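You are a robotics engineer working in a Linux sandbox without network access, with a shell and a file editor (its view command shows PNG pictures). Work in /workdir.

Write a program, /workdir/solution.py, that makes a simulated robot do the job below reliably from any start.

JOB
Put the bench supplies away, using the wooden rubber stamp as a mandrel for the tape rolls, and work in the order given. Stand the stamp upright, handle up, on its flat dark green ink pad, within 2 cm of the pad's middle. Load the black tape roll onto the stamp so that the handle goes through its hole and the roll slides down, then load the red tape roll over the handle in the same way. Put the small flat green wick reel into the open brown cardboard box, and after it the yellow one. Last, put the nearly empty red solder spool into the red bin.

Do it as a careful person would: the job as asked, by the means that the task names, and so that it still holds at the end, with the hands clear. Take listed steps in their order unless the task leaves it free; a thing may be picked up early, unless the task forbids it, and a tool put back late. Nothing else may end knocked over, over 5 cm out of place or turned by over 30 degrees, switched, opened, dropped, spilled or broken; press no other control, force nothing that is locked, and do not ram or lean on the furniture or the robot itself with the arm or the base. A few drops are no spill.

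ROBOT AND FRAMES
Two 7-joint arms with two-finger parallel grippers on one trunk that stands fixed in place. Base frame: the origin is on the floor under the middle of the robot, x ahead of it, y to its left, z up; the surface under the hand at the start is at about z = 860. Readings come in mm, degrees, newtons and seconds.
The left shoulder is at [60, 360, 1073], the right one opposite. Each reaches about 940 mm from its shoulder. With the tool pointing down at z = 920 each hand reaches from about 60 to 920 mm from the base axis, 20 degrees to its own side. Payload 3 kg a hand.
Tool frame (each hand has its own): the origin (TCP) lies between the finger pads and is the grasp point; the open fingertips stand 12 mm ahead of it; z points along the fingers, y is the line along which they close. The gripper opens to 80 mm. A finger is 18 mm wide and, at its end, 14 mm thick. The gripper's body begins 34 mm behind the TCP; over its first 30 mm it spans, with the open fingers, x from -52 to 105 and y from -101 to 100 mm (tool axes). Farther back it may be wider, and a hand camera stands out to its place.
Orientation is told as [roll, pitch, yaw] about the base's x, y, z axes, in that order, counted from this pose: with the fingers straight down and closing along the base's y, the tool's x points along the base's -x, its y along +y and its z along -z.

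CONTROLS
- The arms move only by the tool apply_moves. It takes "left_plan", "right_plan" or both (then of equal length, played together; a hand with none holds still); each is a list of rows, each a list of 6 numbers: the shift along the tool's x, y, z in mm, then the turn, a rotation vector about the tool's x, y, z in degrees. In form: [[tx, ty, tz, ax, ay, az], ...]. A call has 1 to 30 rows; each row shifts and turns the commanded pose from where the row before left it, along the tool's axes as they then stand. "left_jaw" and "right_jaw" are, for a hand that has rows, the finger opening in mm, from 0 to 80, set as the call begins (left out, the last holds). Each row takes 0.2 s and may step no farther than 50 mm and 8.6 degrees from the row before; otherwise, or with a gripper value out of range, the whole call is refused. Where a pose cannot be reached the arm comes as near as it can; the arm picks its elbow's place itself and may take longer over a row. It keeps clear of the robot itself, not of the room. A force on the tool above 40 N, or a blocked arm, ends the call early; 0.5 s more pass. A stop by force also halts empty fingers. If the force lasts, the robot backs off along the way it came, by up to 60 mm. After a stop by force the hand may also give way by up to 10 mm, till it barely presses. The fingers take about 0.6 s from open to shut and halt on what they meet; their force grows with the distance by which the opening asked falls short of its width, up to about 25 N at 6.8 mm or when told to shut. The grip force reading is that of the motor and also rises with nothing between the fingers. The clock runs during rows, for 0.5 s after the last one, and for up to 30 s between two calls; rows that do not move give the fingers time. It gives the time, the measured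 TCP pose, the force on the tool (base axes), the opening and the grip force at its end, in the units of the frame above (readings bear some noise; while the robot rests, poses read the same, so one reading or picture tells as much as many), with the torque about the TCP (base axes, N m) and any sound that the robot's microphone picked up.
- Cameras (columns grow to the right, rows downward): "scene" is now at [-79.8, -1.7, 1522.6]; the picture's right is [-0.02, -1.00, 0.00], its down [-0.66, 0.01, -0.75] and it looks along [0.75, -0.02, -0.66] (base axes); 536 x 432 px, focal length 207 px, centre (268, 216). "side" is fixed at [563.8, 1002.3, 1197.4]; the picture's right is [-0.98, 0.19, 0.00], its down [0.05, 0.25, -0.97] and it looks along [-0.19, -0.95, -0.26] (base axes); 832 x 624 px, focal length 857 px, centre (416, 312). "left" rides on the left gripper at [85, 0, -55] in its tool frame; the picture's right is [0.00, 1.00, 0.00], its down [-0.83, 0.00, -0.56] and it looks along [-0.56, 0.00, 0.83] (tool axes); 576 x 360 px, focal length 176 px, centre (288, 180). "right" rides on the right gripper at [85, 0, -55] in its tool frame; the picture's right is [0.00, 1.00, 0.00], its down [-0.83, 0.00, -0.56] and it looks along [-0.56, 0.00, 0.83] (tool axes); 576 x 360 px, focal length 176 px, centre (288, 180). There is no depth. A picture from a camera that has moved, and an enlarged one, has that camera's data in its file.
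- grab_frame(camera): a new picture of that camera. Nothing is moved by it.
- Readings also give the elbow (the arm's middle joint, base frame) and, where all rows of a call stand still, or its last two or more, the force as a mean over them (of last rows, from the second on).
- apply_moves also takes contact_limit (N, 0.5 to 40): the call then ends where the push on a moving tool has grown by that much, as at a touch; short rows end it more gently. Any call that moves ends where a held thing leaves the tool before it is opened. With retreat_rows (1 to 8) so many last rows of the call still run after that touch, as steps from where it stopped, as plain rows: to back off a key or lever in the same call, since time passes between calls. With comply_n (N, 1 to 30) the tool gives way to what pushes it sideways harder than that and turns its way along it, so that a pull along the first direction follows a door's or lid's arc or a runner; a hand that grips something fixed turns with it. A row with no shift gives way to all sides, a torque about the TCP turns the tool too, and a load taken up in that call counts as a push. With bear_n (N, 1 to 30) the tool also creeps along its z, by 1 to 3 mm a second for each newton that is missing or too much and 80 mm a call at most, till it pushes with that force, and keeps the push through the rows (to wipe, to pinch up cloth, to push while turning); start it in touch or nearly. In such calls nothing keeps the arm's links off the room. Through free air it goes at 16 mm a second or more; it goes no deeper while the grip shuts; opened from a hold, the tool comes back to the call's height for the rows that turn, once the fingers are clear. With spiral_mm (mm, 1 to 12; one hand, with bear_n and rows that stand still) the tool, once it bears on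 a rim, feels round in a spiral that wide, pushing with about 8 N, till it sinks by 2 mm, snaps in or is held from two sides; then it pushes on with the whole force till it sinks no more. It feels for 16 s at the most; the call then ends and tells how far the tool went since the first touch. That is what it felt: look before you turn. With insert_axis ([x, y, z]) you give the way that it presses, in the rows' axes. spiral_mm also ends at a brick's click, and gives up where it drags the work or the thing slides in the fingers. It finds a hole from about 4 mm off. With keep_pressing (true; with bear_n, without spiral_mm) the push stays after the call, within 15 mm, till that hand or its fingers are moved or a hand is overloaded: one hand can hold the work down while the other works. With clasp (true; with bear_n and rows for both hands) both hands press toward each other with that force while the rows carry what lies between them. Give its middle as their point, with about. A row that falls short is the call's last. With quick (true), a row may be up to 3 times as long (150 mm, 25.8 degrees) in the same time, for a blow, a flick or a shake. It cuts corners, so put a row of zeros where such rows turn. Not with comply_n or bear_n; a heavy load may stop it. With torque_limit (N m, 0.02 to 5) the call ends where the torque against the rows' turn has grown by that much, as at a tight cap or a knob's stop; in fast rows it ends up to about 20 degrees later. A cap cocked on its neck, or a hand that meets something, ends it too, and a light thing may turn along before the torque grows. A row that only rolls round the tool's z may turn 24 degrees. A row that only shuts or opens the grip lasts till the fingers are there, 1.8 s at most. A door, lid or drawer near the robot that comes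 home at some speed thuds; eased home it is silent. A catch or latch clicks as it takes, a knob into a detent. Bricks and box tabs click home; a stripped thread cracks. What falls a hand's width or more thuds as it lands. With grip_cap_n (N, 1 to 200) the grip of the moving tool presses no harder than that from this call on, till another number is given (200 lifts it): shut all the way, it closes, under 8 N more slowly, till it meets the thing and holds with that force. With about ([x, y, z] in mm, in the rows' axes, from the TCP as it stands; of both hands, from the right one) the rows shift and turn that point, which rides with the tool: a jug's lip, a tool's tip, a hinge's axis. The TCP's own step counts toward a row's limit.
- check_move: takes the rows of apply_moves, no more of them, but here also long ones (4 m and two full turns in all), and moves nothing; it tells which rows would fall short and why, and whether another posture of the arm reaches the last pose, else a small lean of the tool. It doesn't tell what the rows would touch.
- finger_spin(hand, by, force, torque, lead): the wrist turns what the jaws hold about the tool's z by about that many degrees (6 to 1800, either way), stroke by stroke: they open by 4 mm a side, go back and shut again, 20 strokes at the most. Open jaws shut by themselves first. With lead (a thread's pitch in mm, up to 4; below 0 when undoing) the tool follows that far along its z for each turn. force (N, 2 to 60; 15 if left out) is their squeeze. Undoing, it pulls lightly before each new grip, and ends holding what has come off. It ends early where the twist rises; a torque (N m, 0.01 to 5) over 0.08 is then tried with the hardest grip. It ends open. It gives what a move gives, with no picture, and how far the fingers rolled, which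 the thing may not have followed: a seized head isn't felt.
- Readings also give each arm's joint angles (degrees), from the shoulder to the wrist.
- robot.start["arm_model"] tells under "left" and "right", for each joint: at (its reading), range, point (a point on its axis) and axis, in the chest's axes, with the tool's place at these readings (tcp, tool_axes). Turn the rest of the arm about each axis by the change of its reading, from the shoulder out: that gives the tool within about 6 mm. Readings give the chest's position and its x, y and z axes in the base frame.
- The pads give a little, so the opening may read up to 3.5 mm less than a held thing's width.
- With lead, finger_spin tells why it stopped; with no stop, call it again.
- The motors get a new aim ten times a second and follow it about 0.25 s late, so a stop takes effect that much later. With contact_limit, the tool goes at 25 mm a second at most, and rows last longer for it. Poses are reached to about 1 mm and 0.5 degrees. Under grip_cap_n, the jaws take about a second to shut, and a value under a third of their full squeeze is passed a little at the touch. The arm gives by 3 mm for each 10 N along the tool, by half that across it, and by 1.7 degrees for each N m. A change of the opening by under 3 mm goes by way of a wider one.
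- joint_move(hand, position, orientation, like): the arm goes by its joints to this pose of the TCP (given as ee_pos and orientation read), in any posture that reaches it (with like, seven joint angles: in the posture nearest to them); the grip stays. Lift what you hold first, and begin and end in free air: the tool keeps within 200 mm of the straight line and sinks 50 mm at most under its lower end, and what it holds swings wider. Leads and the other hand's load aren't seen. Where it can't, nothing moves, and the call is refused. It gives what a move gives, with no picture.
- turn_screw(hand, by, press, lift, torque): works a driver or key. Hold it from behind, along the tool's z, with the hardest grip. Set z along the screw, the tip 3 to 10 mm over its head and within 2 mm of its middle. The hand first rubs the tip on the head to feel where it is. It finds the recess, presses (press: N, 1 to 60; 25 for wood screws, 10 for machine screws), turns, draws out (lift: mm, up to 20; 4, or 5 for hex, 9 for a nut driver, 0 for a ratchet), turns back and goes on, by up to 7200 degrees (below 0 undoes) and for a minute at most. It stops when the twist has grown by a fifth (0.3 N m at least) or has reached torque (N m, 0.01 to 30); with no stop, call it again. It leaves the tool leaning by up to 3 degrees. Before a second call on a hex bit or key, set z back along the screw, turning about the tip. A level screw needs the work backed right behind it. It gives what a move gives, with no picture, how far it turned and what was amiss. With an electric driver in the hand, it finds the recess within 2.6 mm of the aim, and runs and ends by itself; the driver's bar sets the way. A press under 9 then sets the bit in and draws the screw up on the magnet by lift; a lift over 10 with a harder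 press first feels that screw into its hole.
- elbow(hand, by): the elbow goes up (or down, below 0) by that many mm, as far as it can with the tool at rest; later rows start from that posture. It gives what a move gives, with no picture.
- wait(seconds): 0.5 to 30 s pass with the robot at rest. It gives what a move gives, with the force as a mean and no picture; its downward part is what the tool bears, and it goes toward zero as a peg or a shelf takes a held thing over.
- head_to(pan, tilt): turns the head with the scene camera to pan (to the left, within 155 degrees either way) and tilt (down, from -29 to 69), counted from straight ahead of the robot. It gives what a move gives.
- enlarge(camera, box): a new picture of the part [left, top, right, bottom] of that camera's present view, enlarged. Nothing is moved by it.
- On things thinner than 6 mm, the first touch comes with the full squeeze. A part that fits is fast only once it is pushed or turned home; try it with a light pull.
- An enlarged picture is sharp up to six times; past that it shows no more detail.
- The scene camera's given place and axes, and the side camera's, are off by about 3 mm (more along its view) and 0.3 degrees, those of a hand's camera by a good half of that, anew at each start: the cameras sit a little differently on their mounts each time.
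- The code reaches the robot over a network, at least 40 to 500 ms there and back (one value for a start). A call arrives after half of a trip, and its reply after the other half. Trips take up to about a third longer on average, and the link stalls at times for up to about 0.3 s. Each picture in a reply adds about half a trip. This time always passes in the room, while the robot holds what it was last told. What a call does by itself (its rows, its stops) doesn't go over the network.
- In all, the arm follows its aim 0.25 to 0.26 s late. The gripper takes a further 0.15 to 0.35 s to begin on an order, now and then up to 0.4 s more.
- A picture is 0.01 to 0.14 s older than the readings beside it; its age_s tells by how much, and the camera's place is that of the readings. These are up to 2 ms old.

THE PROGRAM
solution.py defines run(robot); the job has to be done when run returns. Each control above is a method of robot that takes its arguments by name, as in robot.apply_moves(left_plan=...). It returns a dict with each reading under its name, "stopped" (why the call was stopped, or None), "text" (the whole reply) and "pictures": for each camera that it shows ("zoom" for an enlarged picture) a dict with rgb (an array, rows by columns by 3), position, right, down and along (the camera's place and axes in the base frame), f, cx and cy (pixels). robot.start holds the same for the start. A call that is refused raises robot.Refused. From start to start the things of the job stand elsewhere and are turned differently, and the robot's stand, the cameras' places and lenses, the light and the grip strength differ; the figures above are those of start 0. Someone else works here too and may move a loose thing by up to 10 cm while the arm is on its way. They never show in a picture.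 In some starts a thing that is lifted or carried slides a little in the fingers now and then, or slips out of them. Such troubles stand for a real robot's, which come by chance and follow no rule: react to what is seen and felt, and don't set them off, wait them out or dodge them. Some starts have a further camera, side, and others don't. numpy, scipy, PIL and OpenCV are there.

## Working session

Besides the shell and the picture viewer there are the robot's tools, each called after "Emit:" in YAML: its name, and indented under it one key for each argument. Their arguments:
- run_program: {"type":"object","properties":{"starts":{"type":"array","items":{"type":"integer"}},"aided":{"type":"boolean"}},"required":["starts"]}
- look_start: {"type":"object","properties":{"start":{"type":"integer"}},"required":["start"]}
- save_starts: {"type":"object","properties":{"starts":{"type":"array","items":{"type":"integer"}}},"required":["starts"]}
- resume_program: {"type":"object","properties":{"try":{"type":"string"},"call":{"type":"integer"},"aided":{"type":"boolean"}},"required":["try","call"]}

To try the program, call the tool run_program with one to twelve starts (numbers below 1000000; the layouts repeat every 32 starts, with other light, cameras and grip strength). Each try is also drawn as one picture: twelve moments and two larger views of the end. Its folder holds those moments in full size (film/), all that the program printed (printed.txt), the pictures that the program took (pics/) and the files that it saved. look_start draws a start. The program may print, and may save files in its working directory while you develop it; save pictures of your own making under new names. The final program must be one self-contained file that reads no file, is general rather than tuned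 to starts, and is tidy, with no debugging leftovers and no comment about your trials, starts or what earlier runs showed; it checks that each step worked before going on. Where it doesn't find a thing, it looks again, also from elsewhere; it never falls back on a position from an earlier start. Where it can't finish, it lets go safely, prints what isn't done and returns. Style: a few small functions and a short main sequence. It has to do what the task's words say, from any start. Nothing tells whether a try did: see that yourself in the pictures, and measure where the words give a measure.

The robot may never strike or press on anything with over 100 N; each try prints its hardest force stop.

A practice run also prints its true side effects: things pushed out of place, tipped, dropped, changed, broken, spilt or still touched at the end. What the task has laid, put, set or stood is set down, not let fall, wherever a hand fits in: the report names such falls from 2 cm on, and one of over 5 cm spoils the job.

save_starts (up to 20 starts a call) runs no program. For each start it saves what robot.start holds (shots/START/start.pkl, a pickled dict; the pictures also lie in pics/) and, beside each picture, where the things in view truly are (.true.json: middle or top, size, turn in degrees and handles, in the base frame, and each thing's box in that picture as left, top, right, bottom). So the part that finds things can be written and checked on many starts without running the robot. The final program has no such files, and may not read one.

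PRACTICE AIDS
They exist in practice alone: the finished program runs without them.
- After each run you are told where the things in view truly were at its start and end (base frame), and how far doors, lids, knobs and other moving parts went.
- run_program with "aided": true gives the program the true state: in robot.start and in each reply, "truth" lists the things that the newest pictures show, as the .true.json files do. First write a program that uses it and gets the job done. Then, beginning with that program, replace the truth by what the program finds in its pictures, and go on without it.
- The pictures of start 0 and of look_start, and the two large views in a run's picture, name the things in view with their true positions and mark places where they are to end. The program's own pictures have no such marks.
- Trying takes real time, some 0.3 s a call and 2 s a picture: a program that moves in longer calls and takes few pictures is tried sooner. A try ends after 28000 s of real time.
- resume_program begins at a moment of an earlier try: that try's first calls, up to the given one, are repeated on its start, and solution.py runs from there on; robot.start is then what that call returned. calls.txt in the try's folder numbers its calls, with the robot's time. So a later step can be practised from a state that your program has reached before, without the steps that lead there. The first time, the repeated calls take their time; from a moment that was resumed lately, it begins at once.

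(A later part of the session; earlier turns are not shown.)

Emit:
run_program:
  starts: [1,2,3,4,5,6]
  aided: true

```text
start 1: the program ran to its end; ended at 156 s after 160 calls; force stops 0; side effects: none; picture: runs/005_start1/film.png
truly, at the start (base frame, mm): rubber stamp middle [698.0, -29.0, 890.0], turned -63.0 degrees; ink pad middle [676.0, 78.0, 865.0], turned -119.0 degrees; insulating tape middle [581.0, 230.0, 869.0], turned 132.0 degrees; insulating tape middle [695.0, 265.0, 869.0], turned -86.0 degrees; desoldering wick reel middle [598.0, -35.0, 864.0], turned -4.0 degrees; shipping box middle [657.0, -161.0, 880.0], turned -145.0 degrees; desoldering wick reel middle [497.0, -82.0, 864.0], turned 31.0 degrees; nearly empty solder spool middle [476.0, -257.0, 881.0], turned -149.0 degrees; reject bin middle [561.0, -464.0, 877.0], turned -160.0 degrees; hold-down bar middle [808.0, 141.0, 944.0], slid to -0.1 (shut 0.0, open 14.0); solar panel middle [872.0, 143.0, 918.0], turned -90.0 degrees; soldering pallet middle [872.0, 143.0, 914.0], turned -90.0 degrees; belt switch middle [775.0, -395.0, 924.0], turned to 50.0 degrees (shut 0.0, open 100.0)
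truly, at the end (base frame, mm): rubber stamp middle [676.0, 78.0, 900.0], turned -61.0 degrees; ink pad middle [676.0, 78.0, 865.0], turned -119.0 degrees; insulating tape middle [677.0, 78.0, 893.0], turned 126.0 degrees; insulating tape middle [677.0, 78.0, 912.0], turned -92.0 degrees; desoldering wick reel middle [655.0, -158.0, 868.0], turned 33.0 degrees; shipping box middle [657.0, -160.0, 880.0], turned -144.0 degrees; desoldering wick reel middle [657.0, -159.0, 877.0], turned -14.0 degrees; nearly empty solder spool middle [561.0, -462.0, 885.0], turned 171.0 degrees; reject bin middle [561.0, -464.0, 877.0], turned -160.0 degrees; stopper switch middle [775.0, -450.0, 924.0], turned to 0.0 degrees (shut 0.0, open 90.0); belt switch middle [775.0, -395.0, 924.0], turned to 50.0 degrees (shut 0.0, open 100.0); clamp switch middle [775.0, -505.0, 924.0], turned to 0.0 degrees (shut 0.0, open 90.0); reset button middle [775.0, -560.0, 917.0], slid to -0.0 (shut 0.0, open 4.0); main switch middle [775.0, -615.0, 923.0], turned to 90.0 degrees (shut 0.0, open 90.0)
truly, parts that move: hold-down bar slides from 0 (shut) to 14 (open) mm: -0.1 at the start, -0.1 to -0.1 on the way, -0.1 at the end; belt switch turns from 0 (shut) to 100 (open) degrees: 50 at the start, 50 to 50 on the way, 50 at the end; stopper switch turns from 0 (shut) to 90 (open) degrees: 0 at the start, 0 to 0 on the way, 0 at the end; clamp switch turns from 0 (shut) to 90 (open) degrees: 0 at the start, 0 to 0 on the way, 0 at the end; reset button slides from 0 (shut) to 4 (open) mm: -0 at the start, -0 to -0 on the way, -0 at the end; main switch turns from 0 (shut) to 90 (open) degrees: 90 at the start, 90 to 90 on the way, 90 at the end; dross drawer slides from 0 (shut) to 42 (open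) mm: 0 at the start, 0 to 0 on the way, 0 at the end; rear brass brush turns from 0 (shut) to 360 (open) degrees: 0 at the start, 0 to 0 on the way, 0 at the end
.............................................................................................................................................................................................................................................................................................................................................................................................................................................................................................................................................................................................................................................................................................................................................................................................................................................................................................................................................................................................................................................................................................................................................................................................................................................................................................................................................................................................................................................................................................................................................................................................................................................................................................................................................................................................................................................................................................................................................................................................................................................................................................................................................................................................................................................................................................................................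......................................................................................................................................................................................................................................................................

start 2: the program ran to its end; ended at 207 s after 202 calls; force stops 0; side effects: none; picture: runs/005_start2/film.png
truly, at the start (base frame, mm): rubber stamp middle [505.0, 164.0, 890.0], turned 43.0 degrees; ink pad middle [632.0, 59.0, 865.0], turned 13.0 degrees; insulating tape middle [620.0, 162.0, 869.0], turned -9.0 degrees; insulating tape middle [498.0, 411.0, 869.0], turned 48.0 degrees; desoldering wick reel middle [644.0, -37.0, 864.0], turned 5.0 degrees; shipping box middle [455.0, -309.0, 880.0], turned -9.0 degrees; desoldering wick reel middle [498.0, -96.0, 864.0], turned 74.0 degrees; nearly empty solder spool middle [478.0, -202.0, 881.0], turned 76.0 degrees; reject bin middle [525.0, -506.0, 877.0], turned 157.0 degrees; hold-down bar middle [758.0, 191.0, 944.0], slid to -0.1 (shut 0.0, open 14.0); solar panel middle [822.0, 193.0, 918.0], turned -90.0 degrees; soldering pallet middle [822.0, 193.0, 914.0], turned -90.0 degrees; belt switch middle [725.0, -345.0, 924.0], turned to 50.0 degrees (shut 0.0, open 100.0); stopper switch middle [725.0, -400.0, 924.0], turned to 0.0 degrees (shut 0.0, open 90.0)
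truly, at the end (base frame, mm): rubber stamp middle [632.0, 59.0, 900.0], turned 46.0 degrees; ink pad middle [632.0, 59.0, 865.0], turned 13.0 degrees; insulating tape middle [656.0, 192.0, 869.0], turned 3.0 degrees; insulating tape middle [632.0, 59.0, 893.0], turned 48.0 degrees; desoldering wick reel middle [451.0, -304.0, 868.0], turned 104.0 degrees; shipping box middle [453.0, -308.0, 880.0], turned -9.0 degrees; desoldering wick reel middle [449.0, -305.0, 877.0], turned -4.0 degrees; nearly empty solder spool middle [520.0, -502.0, 885.0], turned 84.0 degrees; reject bin middle [522.0, -503.0, 877.0], turned 157.0 degrees; stopper switch middle [725.0, -400.0, 924.0], turned to 0.0 degrees (shut 0.0, open 90.0); clamp switch middle [725.0, -455.0, 924.0], turned to 0.0 degrees (shut 0.0, open 90.0); belt switch middle [725.0, -345.0, 924.0], turned to 50.0 degrees (shut 0.0, open 100.0); reset button middle [725.0, -510.0, 917.0], slid to -0.0 (shut 0.0, open 4.0); main switch middle [725.0, -565.0, 923.0], turned to 90.0 degrees (shut 0.0, open 90.0); emergency stop button middle [725.0, -630.0, 939.0], slid to 0.0 (shut 0.0, open 8.0); hold-down bar middle [758.0, 191.0, 944.0], slid to -0.1 (shut 0.0, open 14.0)
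truly, parts that move: hold-down bar slides from 0 (shut) to 14 (open) mm: -0.1 at the start, -0.1 to -0.1 on the way, -0.1 at the end; belt switch turns from 0 (shut) to 100 (open) degrees: 50 at the start, 50 to 50 on the way, 50 at the end; stopper switch turns from 0 (shut) to 90 (open) degrees: 0 at the start, 0 to 0 on the way, 0 at the end; clamp switch turns from 0 (shut) to 90 (open) degrees: 0 at the start, 0 to 0 on the way, 0 at the end; reset button slides from 0 (shut) to 4 (open) mm: -0 at the start, -0 to -0 on the way, -0 at the end; main switch turns from 0 (shut) to 90 (open) degrees: 90 at the start, 90 to 90 on the way, 90 at the end; emergency stop button slides from 0 (shut) to 8 (open) mm: 0 at the start, 0 to 0 on the way, 0 at the end; dross drawer slides from 0 (shut) to 42 (open) mm: 0 at the start, 0 to 0 on the way, 0 at the end
........................................................................................................................................................................................................................................................................................................................................................................................................................................................................................................................................................................................................................................................................................................................................................................................................................................................................................................................................................................................................................................................................................................................................................................................................................................................................................................................................................................................................................................................................................................................................................................................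...........................................................................................................................................................................................................................................................................................................................................................................................................................................................................................................................................................................................................................................................................................................................................................................................................................................................................................................................................................................................................

start 3: the program ran to its end; ended at 210 s after 151 calls; force stops 0; side effects: none; picture: runs/005_start3/film.png
truly, at the start (base frame, mm): rubber stamp middle [689.0, -34.0, 890.0], turned -21.0 degrees; ink pad middle [656.0, 188.0, 865.0], turned -113.0 degrees; insulating tape middle [608.0, 398.0, 869.0], turned -115.0 degrees; insulating tape middle [479.0, 241.0, 869.0], turned -22.0 degrees; desoldering wick reel middle [663.0, 72.0, 864.0], turned -41.0 degrees; shipping box middle [650.0, -250.0, 880.0], turned -2.0 degrees; desoldering wick reel middle [613.0, -39.0, 864.0], turned 124.0 degrees; nearly empty solder spool middle [534.0, -335.0, 881.0], turned 115.0 degrees; reject bin middle [559.0, -462.0, 877.0], turned 9.0 degrees; hold-down bar middle [808.0, 241.0,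 944.0], slid to -0.1 (shut 0.0, open 14.0); solar panel middle [872.0, 243.0, 918.0], turned -90.0 degrees; soldering pallet middle [872.0, 243.0, 914.0], turned -90.0 degrees; belt switch middle [775.0, -295.0, 924.0], turned to 50.0 degrees (shut 0.0, open 100.0); stopper switch middle [775.0, -350.0, 924.0], turned to 0.0 degrees (shut 0.0, open 90.0)
truly, at the end (base frame, mm): rubber stamp middle [656.0, 188.0, 900.0], turned -21.0 degrees; ink pad middle [656.0, 188.0, 865.0], turned -113.0 degrees; insulating tape middle [655.0, 189.0, 893.0], turned -115.0 degrees; insulating tape middle [656.0, 189.0, 912.0], turned -22.0 degrees; desoldering wick reel middle [651.0, -249.0, 868.0], turned -71.0 degrees; shipping box middle [649.0, -249.0, 880.0], turned -3.0 degrees; desoldering wick reel middle [650.0, -249.0, 877.0], turned 169.0 degrees; nearly empty solder spool middle [559.0, -460.0, 885.0], turned 66.0 degrees; reject bin middle [559.0, -462.0, 877.0], turned 9.0 degrees; clamp switch middle [775.0, -405.0, 924.0], turned to 0.0 degrees (shut 0.0, open 90.0); reset button middle [775.0, -460.0, 917.0], slid to -0.0 (shut 0.0, open 4.0); stopper switch middle [775.0, -350.0, 924.0], turned to 0.0 degrees (shut 0.0, open 90.0); main switch middle [775.0, -515.0, 923.0], turned to 90.0 degrees (shut 0.0, open 90.0); emergency stop button middle [775.0, -580.0, 939.0], slid to 0.0 (shut 0.0, open 8.0); belt switch middle [775.0, -295.0, 924.0], turned to 50.0 degrees (shut 0.0, open 100.0); hold-down bar middle [808.0, 241.0, 944.0], slid to -0.1 (shut 0.0, open 14.0)
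truly, parts that move: hold-down bar slides from 0 (shut) to 14 (open) mm: -0.1 at the start, -0.1 to -0.1 on the way, -0.1 at the end; belt switch turns from 0 (shut) to 100 (open) degrees: 50 at the start, 50 to 50 on the way, 50 at the end; stopper switch turns from 0 (shut) to 90 (open) degrees: 0 at the start, 0 to 0 on the way, 0 at the end; clamp switch turns from 0 (shut) to 90 (open) degrees: 0 at the start, 0 to 0 on the way, 0 at the end; reset button slides from 0 (shut) to 4 (open) mm: -0 at the start, -0 to -0 on the way, -0 at the end; main switch turns from 0 (shut) to 90 (open) degrees: 90 at the start, 90 to 90 on the way, 90 at the end; emergency stop button slides from 0 (shut) to 8 (open) mm: 0 at the start, 0 to 0 on the way, 0 at the end; dross drawer slides from 0 (shut) to 42 (open) mm: 0 at the start, 0 to 0 on the way, 0 at the end
........................................................................................................................................................................................................................................................................................................................................................................................................................................................................................................................................................................................................................................................................................................................................................................................................................................................................................................................................................................................................................................................................................................................................................................................................................................................................................................................................................................................................................................................................................................................................................................................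...........................................................................................................................................................................................................................................................................................................................................................................................................................................................................................................................................................................................................................................................................................................................................................................................................................................................................................................................................................................................................

start 4: the program ran to its end; ended at 194 s after 171 calls; force stops 0; side effects: none; picture: runs/005_start4/film.png
truly, at the start (base frame, mm): rubber stamp middle [541.0, 24.0, 890.0], turned 147.0 degrees; ink pad middle [692.0, -16.0, 865.0], turned 69.0 degrees; insulating tape middle [605.0, 299.0, 869.0], turned 86.0 degrees; insulating tape middle [588.0, 408.0, 869.0], turned -46.0 degrees; desoldering wick reel middle [613.0, 108.0, 864.0], turned -32.0 degrees; shipping box middle [726.0, -148.0, 880.0], turned -2.0 degrees; desoldering wick reel middle [606.0, -3.0, 864.0], turned 164.0 degrees; nearly empty solder spool middle [541.0, -321.0, 881.0], turned 70.0 degrees; reject bin middle [711.0, -317.0, 877.0], turned 105.0 degrees; hold-down bar middle [858.0, 191.0, 944.0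], slid to -0.1 (shut 0.0, open 14.0); stopper rod middle [871.0, 256.0, 917.0], slid to -0.0 (shut 0.0, open 28.0); belt switch middle [825.0, -345.0, 924.0], turned to 50.0 degrees (shut 0.0, open 100.0)
truly, at the end (base frame, mm): rubber stamp middle [693.0, -17.0, 900.0], turned 147.0 degrees; ink pad middle [692.0, -16.0, 865.0], turned 69.0 degrees; insulating tape middle [694.0, -16.0, 893.0], turned 86.0 degrees; insulating tape middle [693.0, -18.0, 912.0], turned -46.0 degrees; desoldering wick reel middle [728.0, -146.0, 868.0], turned 31.0 degrees; shipping box middle [726.0, -148.0, 880.0], turned -2.0 degrees; desoldering wick reel middle [726.0, -148.0, 877.0], turned -82.0 degrees; nearly empty solder spool middle [712.0, -317.0, 885.0], turned 60.0 degrees; reject bin middle [711.0, -317.0, 877.0], turned 105.0 degrees; clamp switch middle [825.0, -455.0, 924.0], turned to 0.0 degrees (shut 0.0, open 90.0); stopper switch middle [825.0, -400.0, 924.0], turned to 0.0 degrees (shut 0.0, open 90.0); belt switch middle [825.0, -345.0, 924.0], turned to 50.0 degrees (shut 0.0, open 100.0); reset button middle [825.0, -510.0, 917.0], slid to -0.0 (shut 0.0, open 4.0)
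truly, parts that move: hold-down bar slides from 0 (shut) to 14 (open) mm: -0.1 at the start, -0.1 to -0.1 on the way, -0.1 at the end; stopper rod slides from 0 (shut) to 28 (open) mm: -0 at the start, -0 to -0 on the way, -0 at the end; belt switch turns from 0 (shut) to 100 (open) degrees: 50 at the start, 50 to 50 on the way, 50 at the end; clamp switch turns from 0 (shut) to 90 (open) degrees: 0 at the start, 0 to 0 on the way, 0 at the end; stopper switch turns from 0 (shut) to 90 (open) degrees: 0 at the start, 0 to 0 on the way, 0 at the end; reset button slides from 0 (shut) to 4 (open) mm: -0 at the start, -0 to -0 on the way, -0 at the end; dross drawer slides from 0 (shut) to 42 (open) mm: 0 at the start, 0 to 0 on the way, 0 at the end; spares cupboard door turns from 0 (shut) to 110 (open) degrees: 0 at the start, 0 to 0 on the way, 0 at the end
.......................................................................................................................................................................................................................................................................................................................................................................................................................................................................................................................................................................................................................................................................................................................................................................................................................................................................................................................................................................................................................................................................................................................................................................................................................................................................................................................................................................................................................................................................................................................................................................................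............................................................................................................................................................................................................................................................................................................................................................................................................................................................................................................................................................................................................................................................................................................................................................................................................................................................................................................................................................................................................

start 5: the program ran to its end; ended at 164 s after 151 calls; force stops 0; side effects: none; picture: runs/005_start5/film.png
truly, at the start (base frame, mm): rubber stamp middle [580.0, 276.0, 890.0], turned 149.0 degrees; ink pad middle [666.0, 85.0, 865.0], turned -14.0 degrees; insulating tape middle [723.0, 275.0, 869.0], turned -12.0 degrees; insulating tape middle [608.0, 362.0, 869.0], turned -83.0 degrees; desoldering wick reel middle [721.0, -5.0, 864.0], turned -179.0 degrees; shipping box middle [591.0, -170.0, 880.0], turned 115.0 degrees; desoldering wick reel middle [605.0, -3.0, 864.0], turned -34.0 degrees; nearly empty solder spool middle [509.0, -321.0, 881.0], turned 16.0 degrees; reject bin middle [664.0, -482.0, 877.0], turned -163.0 degrees; hold-down bar middle [858.0, 191.0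, 944.0], slid to -0.1 (shut 0.0, open 14.0); belt switch middle [825.0, -345.0, 924.0], turned to 50.0 degrees (shut 0.0, open 100.0); stopper switch middle [825.0, -400.0, 924.0], turned to 0.0 degrees (shut 0.0, open 90.0); solar panel middle [922.0, 193.0, 918.0], turned -90.0 degrees; soldering pallet middle [922.0, 193.0, 914.0], turned -90.0 degrees; clamp switch middle [825.0, -455.0, 924.0], turned to 0.0 degrees (shut 0.0, open 90.0)
truly, at the end (base frame, mm): rubber stamp middle [666.0, 85.0, 900.0], turned 149.0 degrees; ink pad middle [666.0, 85.0, 865.0], turned -14.0 degrees; insulating tape middle [666.0, 85.0, 893.0], turned -9.0 degrees; insulating tape middle [665.0, 85.0, 912.0], turned -83.0 degrees; desoldering wick reel middle [592.0, -170.0, 868.0], turned -172.0 degrees; shipping box middle [591.0, -170.0, 880.0], turned 115.0 degrees; desoldering wick reel middle [591.0, -169.0, 877.0], turned -57.0 degrees; nearly empty solder spool middle [664.0, -482.0, 885.0], turned -30.0 degrees; reject bin middle [664.0, -482.0, 877.0], turned -163.0 degrees; clamp switch middle [825.0, -455.0, 924.0], turned to 0.0 degrees (shut 0.0, open 90.0); stopper switch middle [825.0, -400.0, 924.0], turned to 0.0 degrees (shut 0.0, open 90.0); belt switch middle [825.0, -345.0, 924.0], turned to 50.0 degrees (shut 0.0, open 100.0); reset button middle [825.0, -510.0, 917.0], slid to -0.0 (shut 0.0, open 4.0)
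truly, parts that move: hold-down bar slides from 0 (shut) to 14 (open) mm: -0.1 at the start, -0.1 to -0.1 on the way, -0.1 at the end; belt switch turns from 0 (shut) to 100 (open) degrees: 50 at the start, 50 to 50 on the way, 50 at the end; stopper switch turns from 0 (shut) to 90 (open) degrees: 0 at the start, 0 to 0 on the way, 0 at the end; clamp switch turns from 0 (shut) to 90 (open) degrees: 0 at the start, 0 to 0 on the way, 0 at the end; reset button slides from 0 (shut) to 4 (open) mm: -0 at the start, -0 to -0 on the way, -0 at the end; spares cupboard door turns from 0 (shut) to 110 (open) degrees: 0 at the start, 0 to 0 on the way, 0 at the end; dross drawer slides from 0 (shut) to 42 (open) mm: 0 at the start, 0 to 0 on the way, 0 at the end; main switch turns from 0 (shut) to 90 (open) degrees: 90 at the start, 90 to 90 on the way, 90 at the end
...................................................................................................................................................................................................................................................................................................................................................................................................................................................................................................................................................................................................................................................................................................................................................................................................................................................................................................................................................................................................................................................................................................................................................................................................................................................................................................................................................................................................................................................................................................................................................................................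................................................................................................................................................................................................................................................................................................................................................................................................................................................................................................................................................................................................................................................................................................................................................................................................................................................................................................................................................................................................................

start 6: the program ran to its end; ended at 190 s after 181 calls; force stops 1, the hardest at 40 N; side effects: none; picture: runs/005_start6/film.png
truly, at the start (base frame, mm): rubber stamp middle [724.0, -57.0, 890.0], turned -138.0 degrees; ink pad middle [666.0, 103.0, 865.0], turned 92.0 degrees; insulating tape middle [511.0, 308.0, 869.0], turned -161.0 degrees; insulating tape middle [692.0, 324.0, 869.0], turned -106.0 degrees; desoldering wick reel middle [657.0, -6.0, 864.0], turned -110.0 degrees; shipping box middle [719.0, -260.0, 880.0], turned -177.0 degrees; desoldering wick reel middle [551.0, 18.0, 864.0], turned 58.0 degrees; nearly empty solder spool middle [580.0, -147.0, 881.0], turned 157.0 degrees; reject bin middle [569.0, -413.0, 877.0], turned 116.0 degrees; belt switch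 middle [825.0, -345.0, 924.0], turned to 50.0 degrees (shut 0.0, open 100.0); hold-down bar middle [858.0, 191.0, 944.0], slid to -0.1 (shut 0.0, open 14.0); stopper switch middle [825.0, -400.0, 924.0], turned to 0.0 degrees (shut 0.0, open 90.0); stopper rod middle [871.0, 256.0, 917.0], slid to -0.0 (shut 0.0, open 28.0); clamp switch middle [825.0, -455.0, 924.0], turned to 0.0 degrees (shut 0.0, open 90.0); solar panel middle [922.0, 193.0, 918.0], turned -90.0 degrees; soldering pallet middle [922.0, 193.0, 914.0], turned -90.0 degrees
truly, at the end (base frame, mm): rubber stamp middle [665.0, 91.0, 900.0], turned -134.0 degrees; ink pad middle [666.0, 103.0, 865.0], turned 92.0 degrees; insulating tape middle [665.0, 90.0, 893.0], turned -163.0 degrees; insulating tape middle [665.0, 90.0, 912.0], turned -102.0 degrees; desoldering wick reel middle [720.0, -258.0, 868.0], turned 147.0 degrees; shipping box middle [719.0, -260.0, 880.0], turned -177.0 degrees; desoldering wick reel middle [721.0, -259.0, 877.0], turned 119.0 degrees; nearly empty solder spool middle [569.0, -411.0, 885.0], turned 148.0 degrees; reject bin middle [569.0, -413.0, 877.0], turned 116.0 degrees; stopper switch middle [825.0, -400.0, 924.0], turned to 0.0 degrees (shut 0.0, open 90.0); clamp switch middle [825.0, -455.0, 924.0], turned to 0.0 degrees (shut 0.0, open 90.0); belt switch middle [825.0, -345.0, 924.0], turned to 50.0 degrees (shut 0.0, open 100.0); reset button middle [825.0, -510.0, 917.0], slid to -0.0 (shut 0.0, open 4.0)
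truly, parts that move: belt switch turns from 0 (shut) to 100 (open) degrees: 50 at the start, 50 to 50 on the way, 50 at the end; hold-down bar slides from 0 (shut) to 14 (open) mm: -0.1 at the start, -0.1 to -0.1 on the way, -0.1 at the end; stopper switch turns from 0 (shut) to 90 (open) degrees: 0 at the start, 0 to 0 on the way, 0 at the end; stopper rod slides from 0 (shut) to 28 (open) mm: -0 at the start, -0 to -0 on the way, -0 at the end; clamp switch turns from 0 (shut) to 90 (open) degrees: 0 at the start, 0 to 0 on the way, 0 at the end; reset button slides from 0 (shut) to 4 (open) mm: -0 at the start, -0 to -0 on the way, -0 at the end; dross drawer slides from 0 (shut) to 42 (open) mm: 0 at the start, 0 to 0 on the way, 0 at the end; rear brass brush turns from 0 (shut) to 360 (open) degrees: 0 at the start, 0 to 0 on the way, 0 at the end
...........................................................................................................................................................................................................................................................................................................................................................................................................................................................................................................................................................................................................................................................................................................................................................................................................................................................................................................................................................................................................................................................................................................................................................................................................................................................................................................................................................................................................................................................................................................................................................................................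........................................................................................................................................................................................................................................................................................................................................................................................................................................................................................................................................................................................................................................................................................................................................................................................................................................................................................................................................................................................................
```

```bash
cd /workdir; for d in runs/*_start[1-6]; do echo == $d; grep -E 'MOVED|LOST|left the|STEP|opened|Error|\[\(' $d/printed.txt | cut -c1-200; done
```

```text
== runs/005_start1
STEP stamp left 747
   opened {'name': 'rubber stamp', 'centre': [676.0, 78.0, 900.0], 'size': [40.0, 26.0, 60.0], 'yaw': -61.0, 'tilt': 0, 'foot_top_z': [870.0, 930.0]}
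STEP black left 677
   MOVED black [581.0, 230.0, 869.0] 132.0 -> [595.0, 164.0, 869.0] 128.0 0
   MOVED black [595.0, 164.0, 869.0] 128.0 -> [602.0, 133.0, 869.0] 128.0 0
STEP red left 677
STEP green right 629
STEP yellow right 630
   MOVED yellow [497.0, -82.0, 864.0] 31.0 -> [497.0, -79.0, 865.0] 30.0 0
STEP spool right 512
== runs/005_start2
STEP stamp left 646
   opened {'name': 'rubber stamp', 'centre': [632.0, 59.0, 900.0], 'size': [40.0, 26.0, 60.0], 'yaw': 46.0, 'tilt': 0, 'foot_top_z': [870.0, 930.0]}
STEP black left 646
  45.8 left go [682.  61. 962.] 2 err [0.4 0.9 0.8] [-0.1, 0.1, 2.5] gap 0.0 F [-0.1, -0.2, 0.9] 32.6 stopped in row 5 (left hand): the held thing left the tool; the commanded pose is now the  
   LOST {'name': 'insulating tape', 'centre': [653.0, 125.0, 869.0], 'size': [62.0, 62.0, 19.0], 'yaw': 5.0, 'tilt': 0, 'foot_top_z': [860.0, 879.0]}
   MOVED black [653.0, 125.0, 869.0] 5.0 -> [656.0, 192.0, 869.0] 3.0 0
   LOST {'name': 'insulating tape', 'centre': [656.0, 192.0, 869.0], 'size': [62.0, 62.0, 19.0], 'yaw': 3.0, 'tilt': 0, 'foot_top_z': [860.0, 879.0]}
   LOST {'name': 'insulating tape', 'centre': [656.0, 192.0, 869.0], 'size': [62.0, 62.0, 19.0], 'yaw': 3.0, 'tilt': 0, 'foot_top_z': [860.0, 879.0]}
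STEP red left 646
   MOVED red [632.0, 58.0, 907.0] 48.0 -> [632.0, 59.0, 893.0] 48.0 0
STEP green right 667
STEP yellow right 511
   MOVED yellow [498.0, -96.0, 864.0] 74.0 -> [496.0, -93.0, 865.0] 74.0 0
STEP spool right 487
   MOVED spool [478.0, -202.0, 881.0] 76.0 -> [476.0, -197.0, 881.0] 76.0 0
   MOVED bin [525.0, -506.0, 877.0] 157.0 -> [522.0, -503.0, 877.0] 157.0 0
== runs/005_start3
STEP stamp left 742
   opened {'name': 'rubber stamp', 'centre': [656.0, 188.0, 900.0], 'size': [40.0, 26.0, 60.0], 'yaw': -21.0, 'tilt': 0, 'foot_top_z': [870.0, 930.0]}
STEP black left 620
STEP red left 620
STEP green right 742
STEP yellow right 639
STEP spool right 509
== runs/005_start4
STEP stamp right 720
   opened {'name': 'rubber stamp', 'centre': [693.0, -17.0, 900.0], 'size': [40.0, 26.0, 60.0], 'yaw': 147.0, 'tilt': 0, 'foot_top_z': [870.0, 930.0]}
STEP black left 737
STEP red left 737
  78.0 left go [588. 408. 962.] 0 err [ -0.4   2.6 -55.1] [0.1, -0.2, 0.0] gap 0.0 F [-0.9, 0.5, 0.4] 22.5 stopped in row 1 (left hand): the held thing left the tool; the commanded pose is now the  
   LOST {'name': 'insulating tape', 'centre': [588.0, 398.0, 869.0], 'size': [62.0, 62.0, 19.0], 'yaw': -43.0, 'tilt': 0, 'foot_top_z': [860.0, 879.0]}
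STEP green right 724
STEP yellow right 699
STEP spool right 652
== runs/005_start5
STEP stamp left 665
   opened {'name': 'rubber stamp', 'centre': [666.0, 85.0, 900.0], 'size': [40.0, 26.0, 60.0], 'yaw': 149.0, 'tilt': 0, 'foot_top_z': [870.0, 930.0]}
STEP black left 668
STEP red left 665
STEP green right 750
STEP yellow right 652
STEP spool right 616
== runs/005_start6
STEP stamp right 763
   opened {'name': 'rubber stamp', 'centre': [665.0, 91.0, 900.0], 'size': [40.0, 26.0, 60.0], 'yaw': -134.0, 'tilt': 0, 'foot_top_z': [870.0, 930.0]}
STEP black left 662
STEP red left 662
  74.0 left go [692. 324. 962.] 2 err [ 0.7 -0.9 -0.7] [0.1, 0.0, 1.8] gap 0.0 F [-0.9, 0.1, 0.3] 20.4 stopped in row 3 (left hand): the held thing left the tool; the commanded pose is now the  
   LOST {'name': 'insulating tape', 'centre': [693.0, 325.0, 869.0], 'size': [62.0, 62.0, 19.0], 'yaw': -101.0, 'tilt': 0, 'foot_top_z': [860.0, 879.0]}
STEP green right 694
 109.8 right go [657.   -6.  873.5] 41 err [-1.8 -8.2 -1.3] [0.0, 0.0, 40.8] gap 60.5 F [0.6, -0.6, 1.0] 0.7 stopped in row 1 (right hand): the force on the tool passed its limit at 40 N (the reading 
   MOVED green [657.0, -6.0, 864.0] -110.0 -> [660.0, -10.0, 864.0] -111.0 0
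 111.6 right go [655.2 -14.2 872.2] 41 err [0.8 1.2 0.3] [0.0, 0.0, 40.8] gap 65.7 F [0.5, -0.1, -0.3] 0.0  [('stops so far', '1, the hardest at 40 N')]
 112.9 right go [655.2 -14.2 990. ] 41 err [-0.9  2.1  0.4] [0.0, -0.1, 40.8] gap 65.7 F [0.3, 1.0, -1.0] 0.0  [('stops so far', '1, the hardest at 40 N')]
 113.7 right go [ 660.  -10. 1000.] 40 err [-1.5  1.9  1.2] [0.0, 0.0, 40.3] gap 65.7 F [0.4, -0.7, 0.2] 0.1  [('stops so far', '1, the hardest at 40 N')]
 115.2 right go [660. -10. 894.] 40 err [-0.8  1.8  1.9] [0.0, 0.0, 40.3] gap 65.7 F [-0.5, -0.4, -0.4] 0.2  [('stops so far', '1, the hardest at 40 N')]
 116.8 right go [660.  -10.  873.5] 40 err [0.7 0.6 0.3] [0.0, 0.0, 40.3] gap 65.7 F [0.1, 0.2, 0.5] 0.1  [('stops so far', '1, the hardest at 40 N')]
 118.7 right go [660.  -10.  873.5] 40 err [0.7 0.5 0.5] [0.0, 0.0, 40.3] gap 44.2 F [-0.5, -0.3, 0.8] 25.1  [('stops so far', '1, the hardest at 40 N')]
 120.0 right go [660.  -10.  903.5] 40 err [ 0.4  2.3 -0.3] [0.0, 0.0, 40.3] gap 44.2 F [-0.2, -0.3, -0.1] 25.9  [('stops so far', '1, the hardest at 40 N')]
 121.4 right go [660.  -10.  958.5] 40 err [ 0.3  1.1 -1.3] [0.0, 0.1, 40.3] gap 44.2 F [0.4, 0.0, 0.0] 25.9  [('stops so far', '1, the hardest at 40 N')]
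 124.8 right go [ 743.  -303.9  958.5] -61 err [-0.4  1.1 -1. ] [-0.1, -0.1, -61.3] gap 44.2 F [-1.2, -0.1, -1.4] 26.0  [('stops so far', '1, the hardest at 40 N')]
 126.3 right go [ 719.  -260.   958.5] -61 err [-0.7  1.   1. ] [0.0, -0.2, -61.2] gap 44.2 F [0.2, -0.3, 0.1] 26.4  [('stops so far', '1, the hardest at 40 N')]
 127.2 right go [ 719.  -260.   958.5] -61 err [-0.5  0.7  1.1] [0.0, -0.2, -61.2] gap 44.2 F [-1.0, 0.1, 0.1] 25.9  [('stops so far', '1, the hardest at 40 N')]
 131.8 right go [ 719.  -260.   880.5] -61 err [ 0.3  1.5 -0.3] [0.0, -0.2, -61.2] gap 44.2 F [-1.1, 0.2, 0.0] 26.1  [('stops so far', '1, the hardest at 40 N')]
 133.5 right go [ 719.  -260.   872.5] -61 err [1.3 1.4 5.4] [0.0, -0.2, -61.2] gap 44.2 F [-0.1, -1.0, 0.4] 26.2 stopped in row 6 (right hand): the force on the tool changed by as much as was asked; 
 135.2 right go [ 719.  -260.   877.9] -61 err [1.3 1.4 0. ] [0.0, -0.2, -61.2] gap 52.4 F [0.1, -0.3, 0.4] 0.0  [('stops so far', '1, the hardest at 40 N')]
 136.9 right go [ 719. -260.  990.] -61 err [-0.5  2.2  0.5] [0.0, -0.2, -61.2] gap 52.4 F [0.0, -0.2, -0.8] 0.1  [('stops so far', '1, the hardest at 40 N')]
STEP yellow right 667
 139.6 right go [ 551.   18. 1000.] -2 err [-1.4 -0.4 -0.7] [-0.3, 0.1, -2.2] gap 66.1 F [1.3, -0.7, 0.2] 0.2  [('stops so far', '1, the hardest at 40 N')]
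 140.9 right go [551.  18. 894.] -2 err [-0.8  0.9  0.7] [-0.1, 0.1, -2.3] gap 66.1 F [-0.8, 0.1, -0.8] 0.0  [('stops so far', '1, the hardest at 40 N')]
 142.6 right go [551.   18.  873.5] -2 err [ 0.3  0.7 -1.1] [-0.1, 0.1, -2.3] gap 66.1 F [-1.0, 1.1, 1.9] 0.1  [('stops so far', '1, the hardest at 40 N')]
 144.5 right go [551.   18.  873.5] -2 err [-0.3  0.8 -1.1] [0.0, 0.1, -2.4] gap 44.8 F [1.0, -1.0, 0.5] 25.9  [('stops so far', '1, the hardest at 40 N')]
 145.7 right go [551.   18.  903.5] -2 err [ 0.5  1.9 -2.7] [0.0, 0.1, -2.3] gap 44.8 F [0.4, 0.6, -0.7] 25.8  [('stops so far', '1, the hardest at 40 N')]
 147.1 right go [551.   18.  958.5] -2 err [-0.5  2.9 -1.6] [0.0, 0.2, -2.4] gap 44.8 F [0.6, -0.7, -0.1] 26.2  [('stops so far', '1, the hardest at 40 N')]
 149.8 right go [ 741.2 -215.2  958.5] 64 err [ 0.9  0.4 -1.8] [-0.4, -0.2, 63.3] gap 44.0 F [0.4, -0.3, -0.7] 25.0  [('stops so far', '1, the hardest at 40 N')]
 151.4 right go [ 719.  -260.   958.5] 64 err [ 0.7  1.4 -1.5] [0.1, -0.1, 63.7] gap 44.0 F [0.9, -0.3, -1.0] 25.1  [('stops so far', '1, the hardest at 40 N')]
 152.3 right go [ 719.  -260.   958.5] 64 err [ 0.8  1.4 -1.3] [0.1, 0.0, 63.7] gap 44.0 F [-0.4, -0.4, 0.3] 25.1  [('stops so far', '1, the hardest at 40 N')]
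 156.4 right go [ 719.  -260.   889.5] 64 err [ 0.8  1.5 -0.3] [0.1, 0.0, 63.7] gap 44.0 F [0.4, 0.7, -0.4] 24.8  [('stops so far', '1, the hardest at 40 N')]
 158.4 right go [ 719.  -260.   881.5] 64 err [1.6 1.2 4.2] [0.1, 0.0, 63.7] gap 44.0 F [0.0, 0.6, 0.8] 24.9 stopped in row 7 (right hand): the force on the tool changed by as much as was asked; the  
 159.9 right go [ 719.  -260.   885.7] 64 err [1.6 1.1 0. ] [0.1, 0.0, 63.7] gap 52.3 F [0.5, -0.6, 0.9] 0.1  [('stops so far', '1, the hardest at 40 N')]
 161.6 right go [ 719. -260.  990.] 64 err [ 0.5 -1.5  0.6] [0.0, -0.1, 63.7] gap 52.3 F [0.5, -0.7, -0.6] 0.0  [('stops so far', '1, the hardest at 40 N')]
STEP spool right 562
 164.4 right go [ 580. -147. 1000.] 2 err [0.  0.1 0.4] [-0.1, -0.2, 2.3] gap 80.1 F [-0.6, 0.2, 0.5] 0.1  [('stops so far', '1, the hardest at 40 N')]
 165.5 right go [ 580. -147.  927.] 2 err [2.3 1.7 0. ] [0.0, 0.1, 2.3] gap 80.1 F [0.6, -1.0, 0.4] 0.0  [('stops so far', '1, the hardest at 40 N')]
 167.2 right go [ 580. -147.  902.] 2 err [ 0.8  2.3 -1.9] [0.0, 0.1, 2.3] gap 80.1 F [-0.2, -0.9, 0.2] 0.0  [('stops so far', '1, the hardest at 40 N')]
 169.1 right go [ 580. -147.  902.] 2 err [ 0.9  2.5 -2.2] [0.0, 0.1, 2.3] gap 61.2 F [0.0, 0.4, -1.0] 26.1  [('stops so far', '1, the hardest at 40 N')]
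 170.4 right go [ 580. -147.  932.] 2 err [ 1.2  2.8 -1.7] [0.0, 0.1, 2.3] gap 61.2 F [0.2, 0.1, -2.0] 26.1  [('stops so far', '1, the hardest at 40 N')]
 171.8 right go [ 580. -147.  987.] 2 err [ 0.1  1.4 -0.8] [0.0, 0.1, 2.3] gap 61.2 F [0.5, -0.1, -0.7] 25.9  [('stops so far', '1, the hardest at 40 N')]
 174.8 right go [ 619.  -413.8  987. ] -1 err [1.8 2.2 0.8] [-0.2, -0.2, -1.3] gap 59.9 F [0.3, -0.6, -1.9] 25.4  [('stops so far', '1, the hardest at 40 N')]
 176.3 right go [ 569. -413.  987.] -1 err [0.3 2.6 0.4] [-0.2, 0.0, -0.9] gap 59.9 F [-0.6, -0.2, -1.0] 25.7  [('stops so far', '1, the hardest at 40 N')]
 177.2 right go [ 569. -413.  987.] -1 err [0.5 2.8 0.6] [-0.1, 0.1, -0.8] gap 59.9 F [-0.8, -0.2, -0.2] 26.3  [('stops so far', '1, the hardest at 40 N')]
 181.8 right go [ 569.  -413.   908.5] -1 err [0.  1.  0.2] [-0.1, 0.1, -0.8] gap 59.9 F [0.0, 0.4, -0.3] 26.1  [('stops so far', '1, the hardest at 40 N')]
 183.7 right go [ 569.  -413.   900.5] -1 err [0.3 1.9 3.4] [-0.1, 0.0, -0.8] gap 59.9 F [0.1, 0.2, -0.7] 26.2 stopped in row 7 (right hand): the force on the tool changed by as much as was asked; the
 185.4 right go [ 569.  -413.   903.9] -1 err [0.3 1.9 0. ] [-0.1, 0.0, -0.8] gap 66.0 F [-0.6, -0.5, 0.4] 0.0  [('stops so far', '1, the hardest at 40 N')]
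 187.0 right go [ 569. -413.  990.] -1 err [ 0.7  3.9 -1.3] [-0.1, 0.0, -0.8] gap 66.0 F [0.0, -0.1, -0.2] 0.1  [('stops so far', '1, the hardest at 40 N')]
 187.8 right go [ 569. -413. 1020.] -1 err [ 0.5  3.8 -0.7] [-0.1, 0.0, -0.8] gap 66.0 F [0.7, -0.3, -1.4] 0.0  [('stops so far', '1, the hardest at 40 N')]
 189.4 right go [ 470. -430. 1170.] 0 err [ 1.3  3.5 -1.9] [0.0, -0.1, -0.3] gap 80.3 F [-0.1, 0.2, -0.3] 0.0  [('stops so far', '1, the hardest at 40 N')]
```

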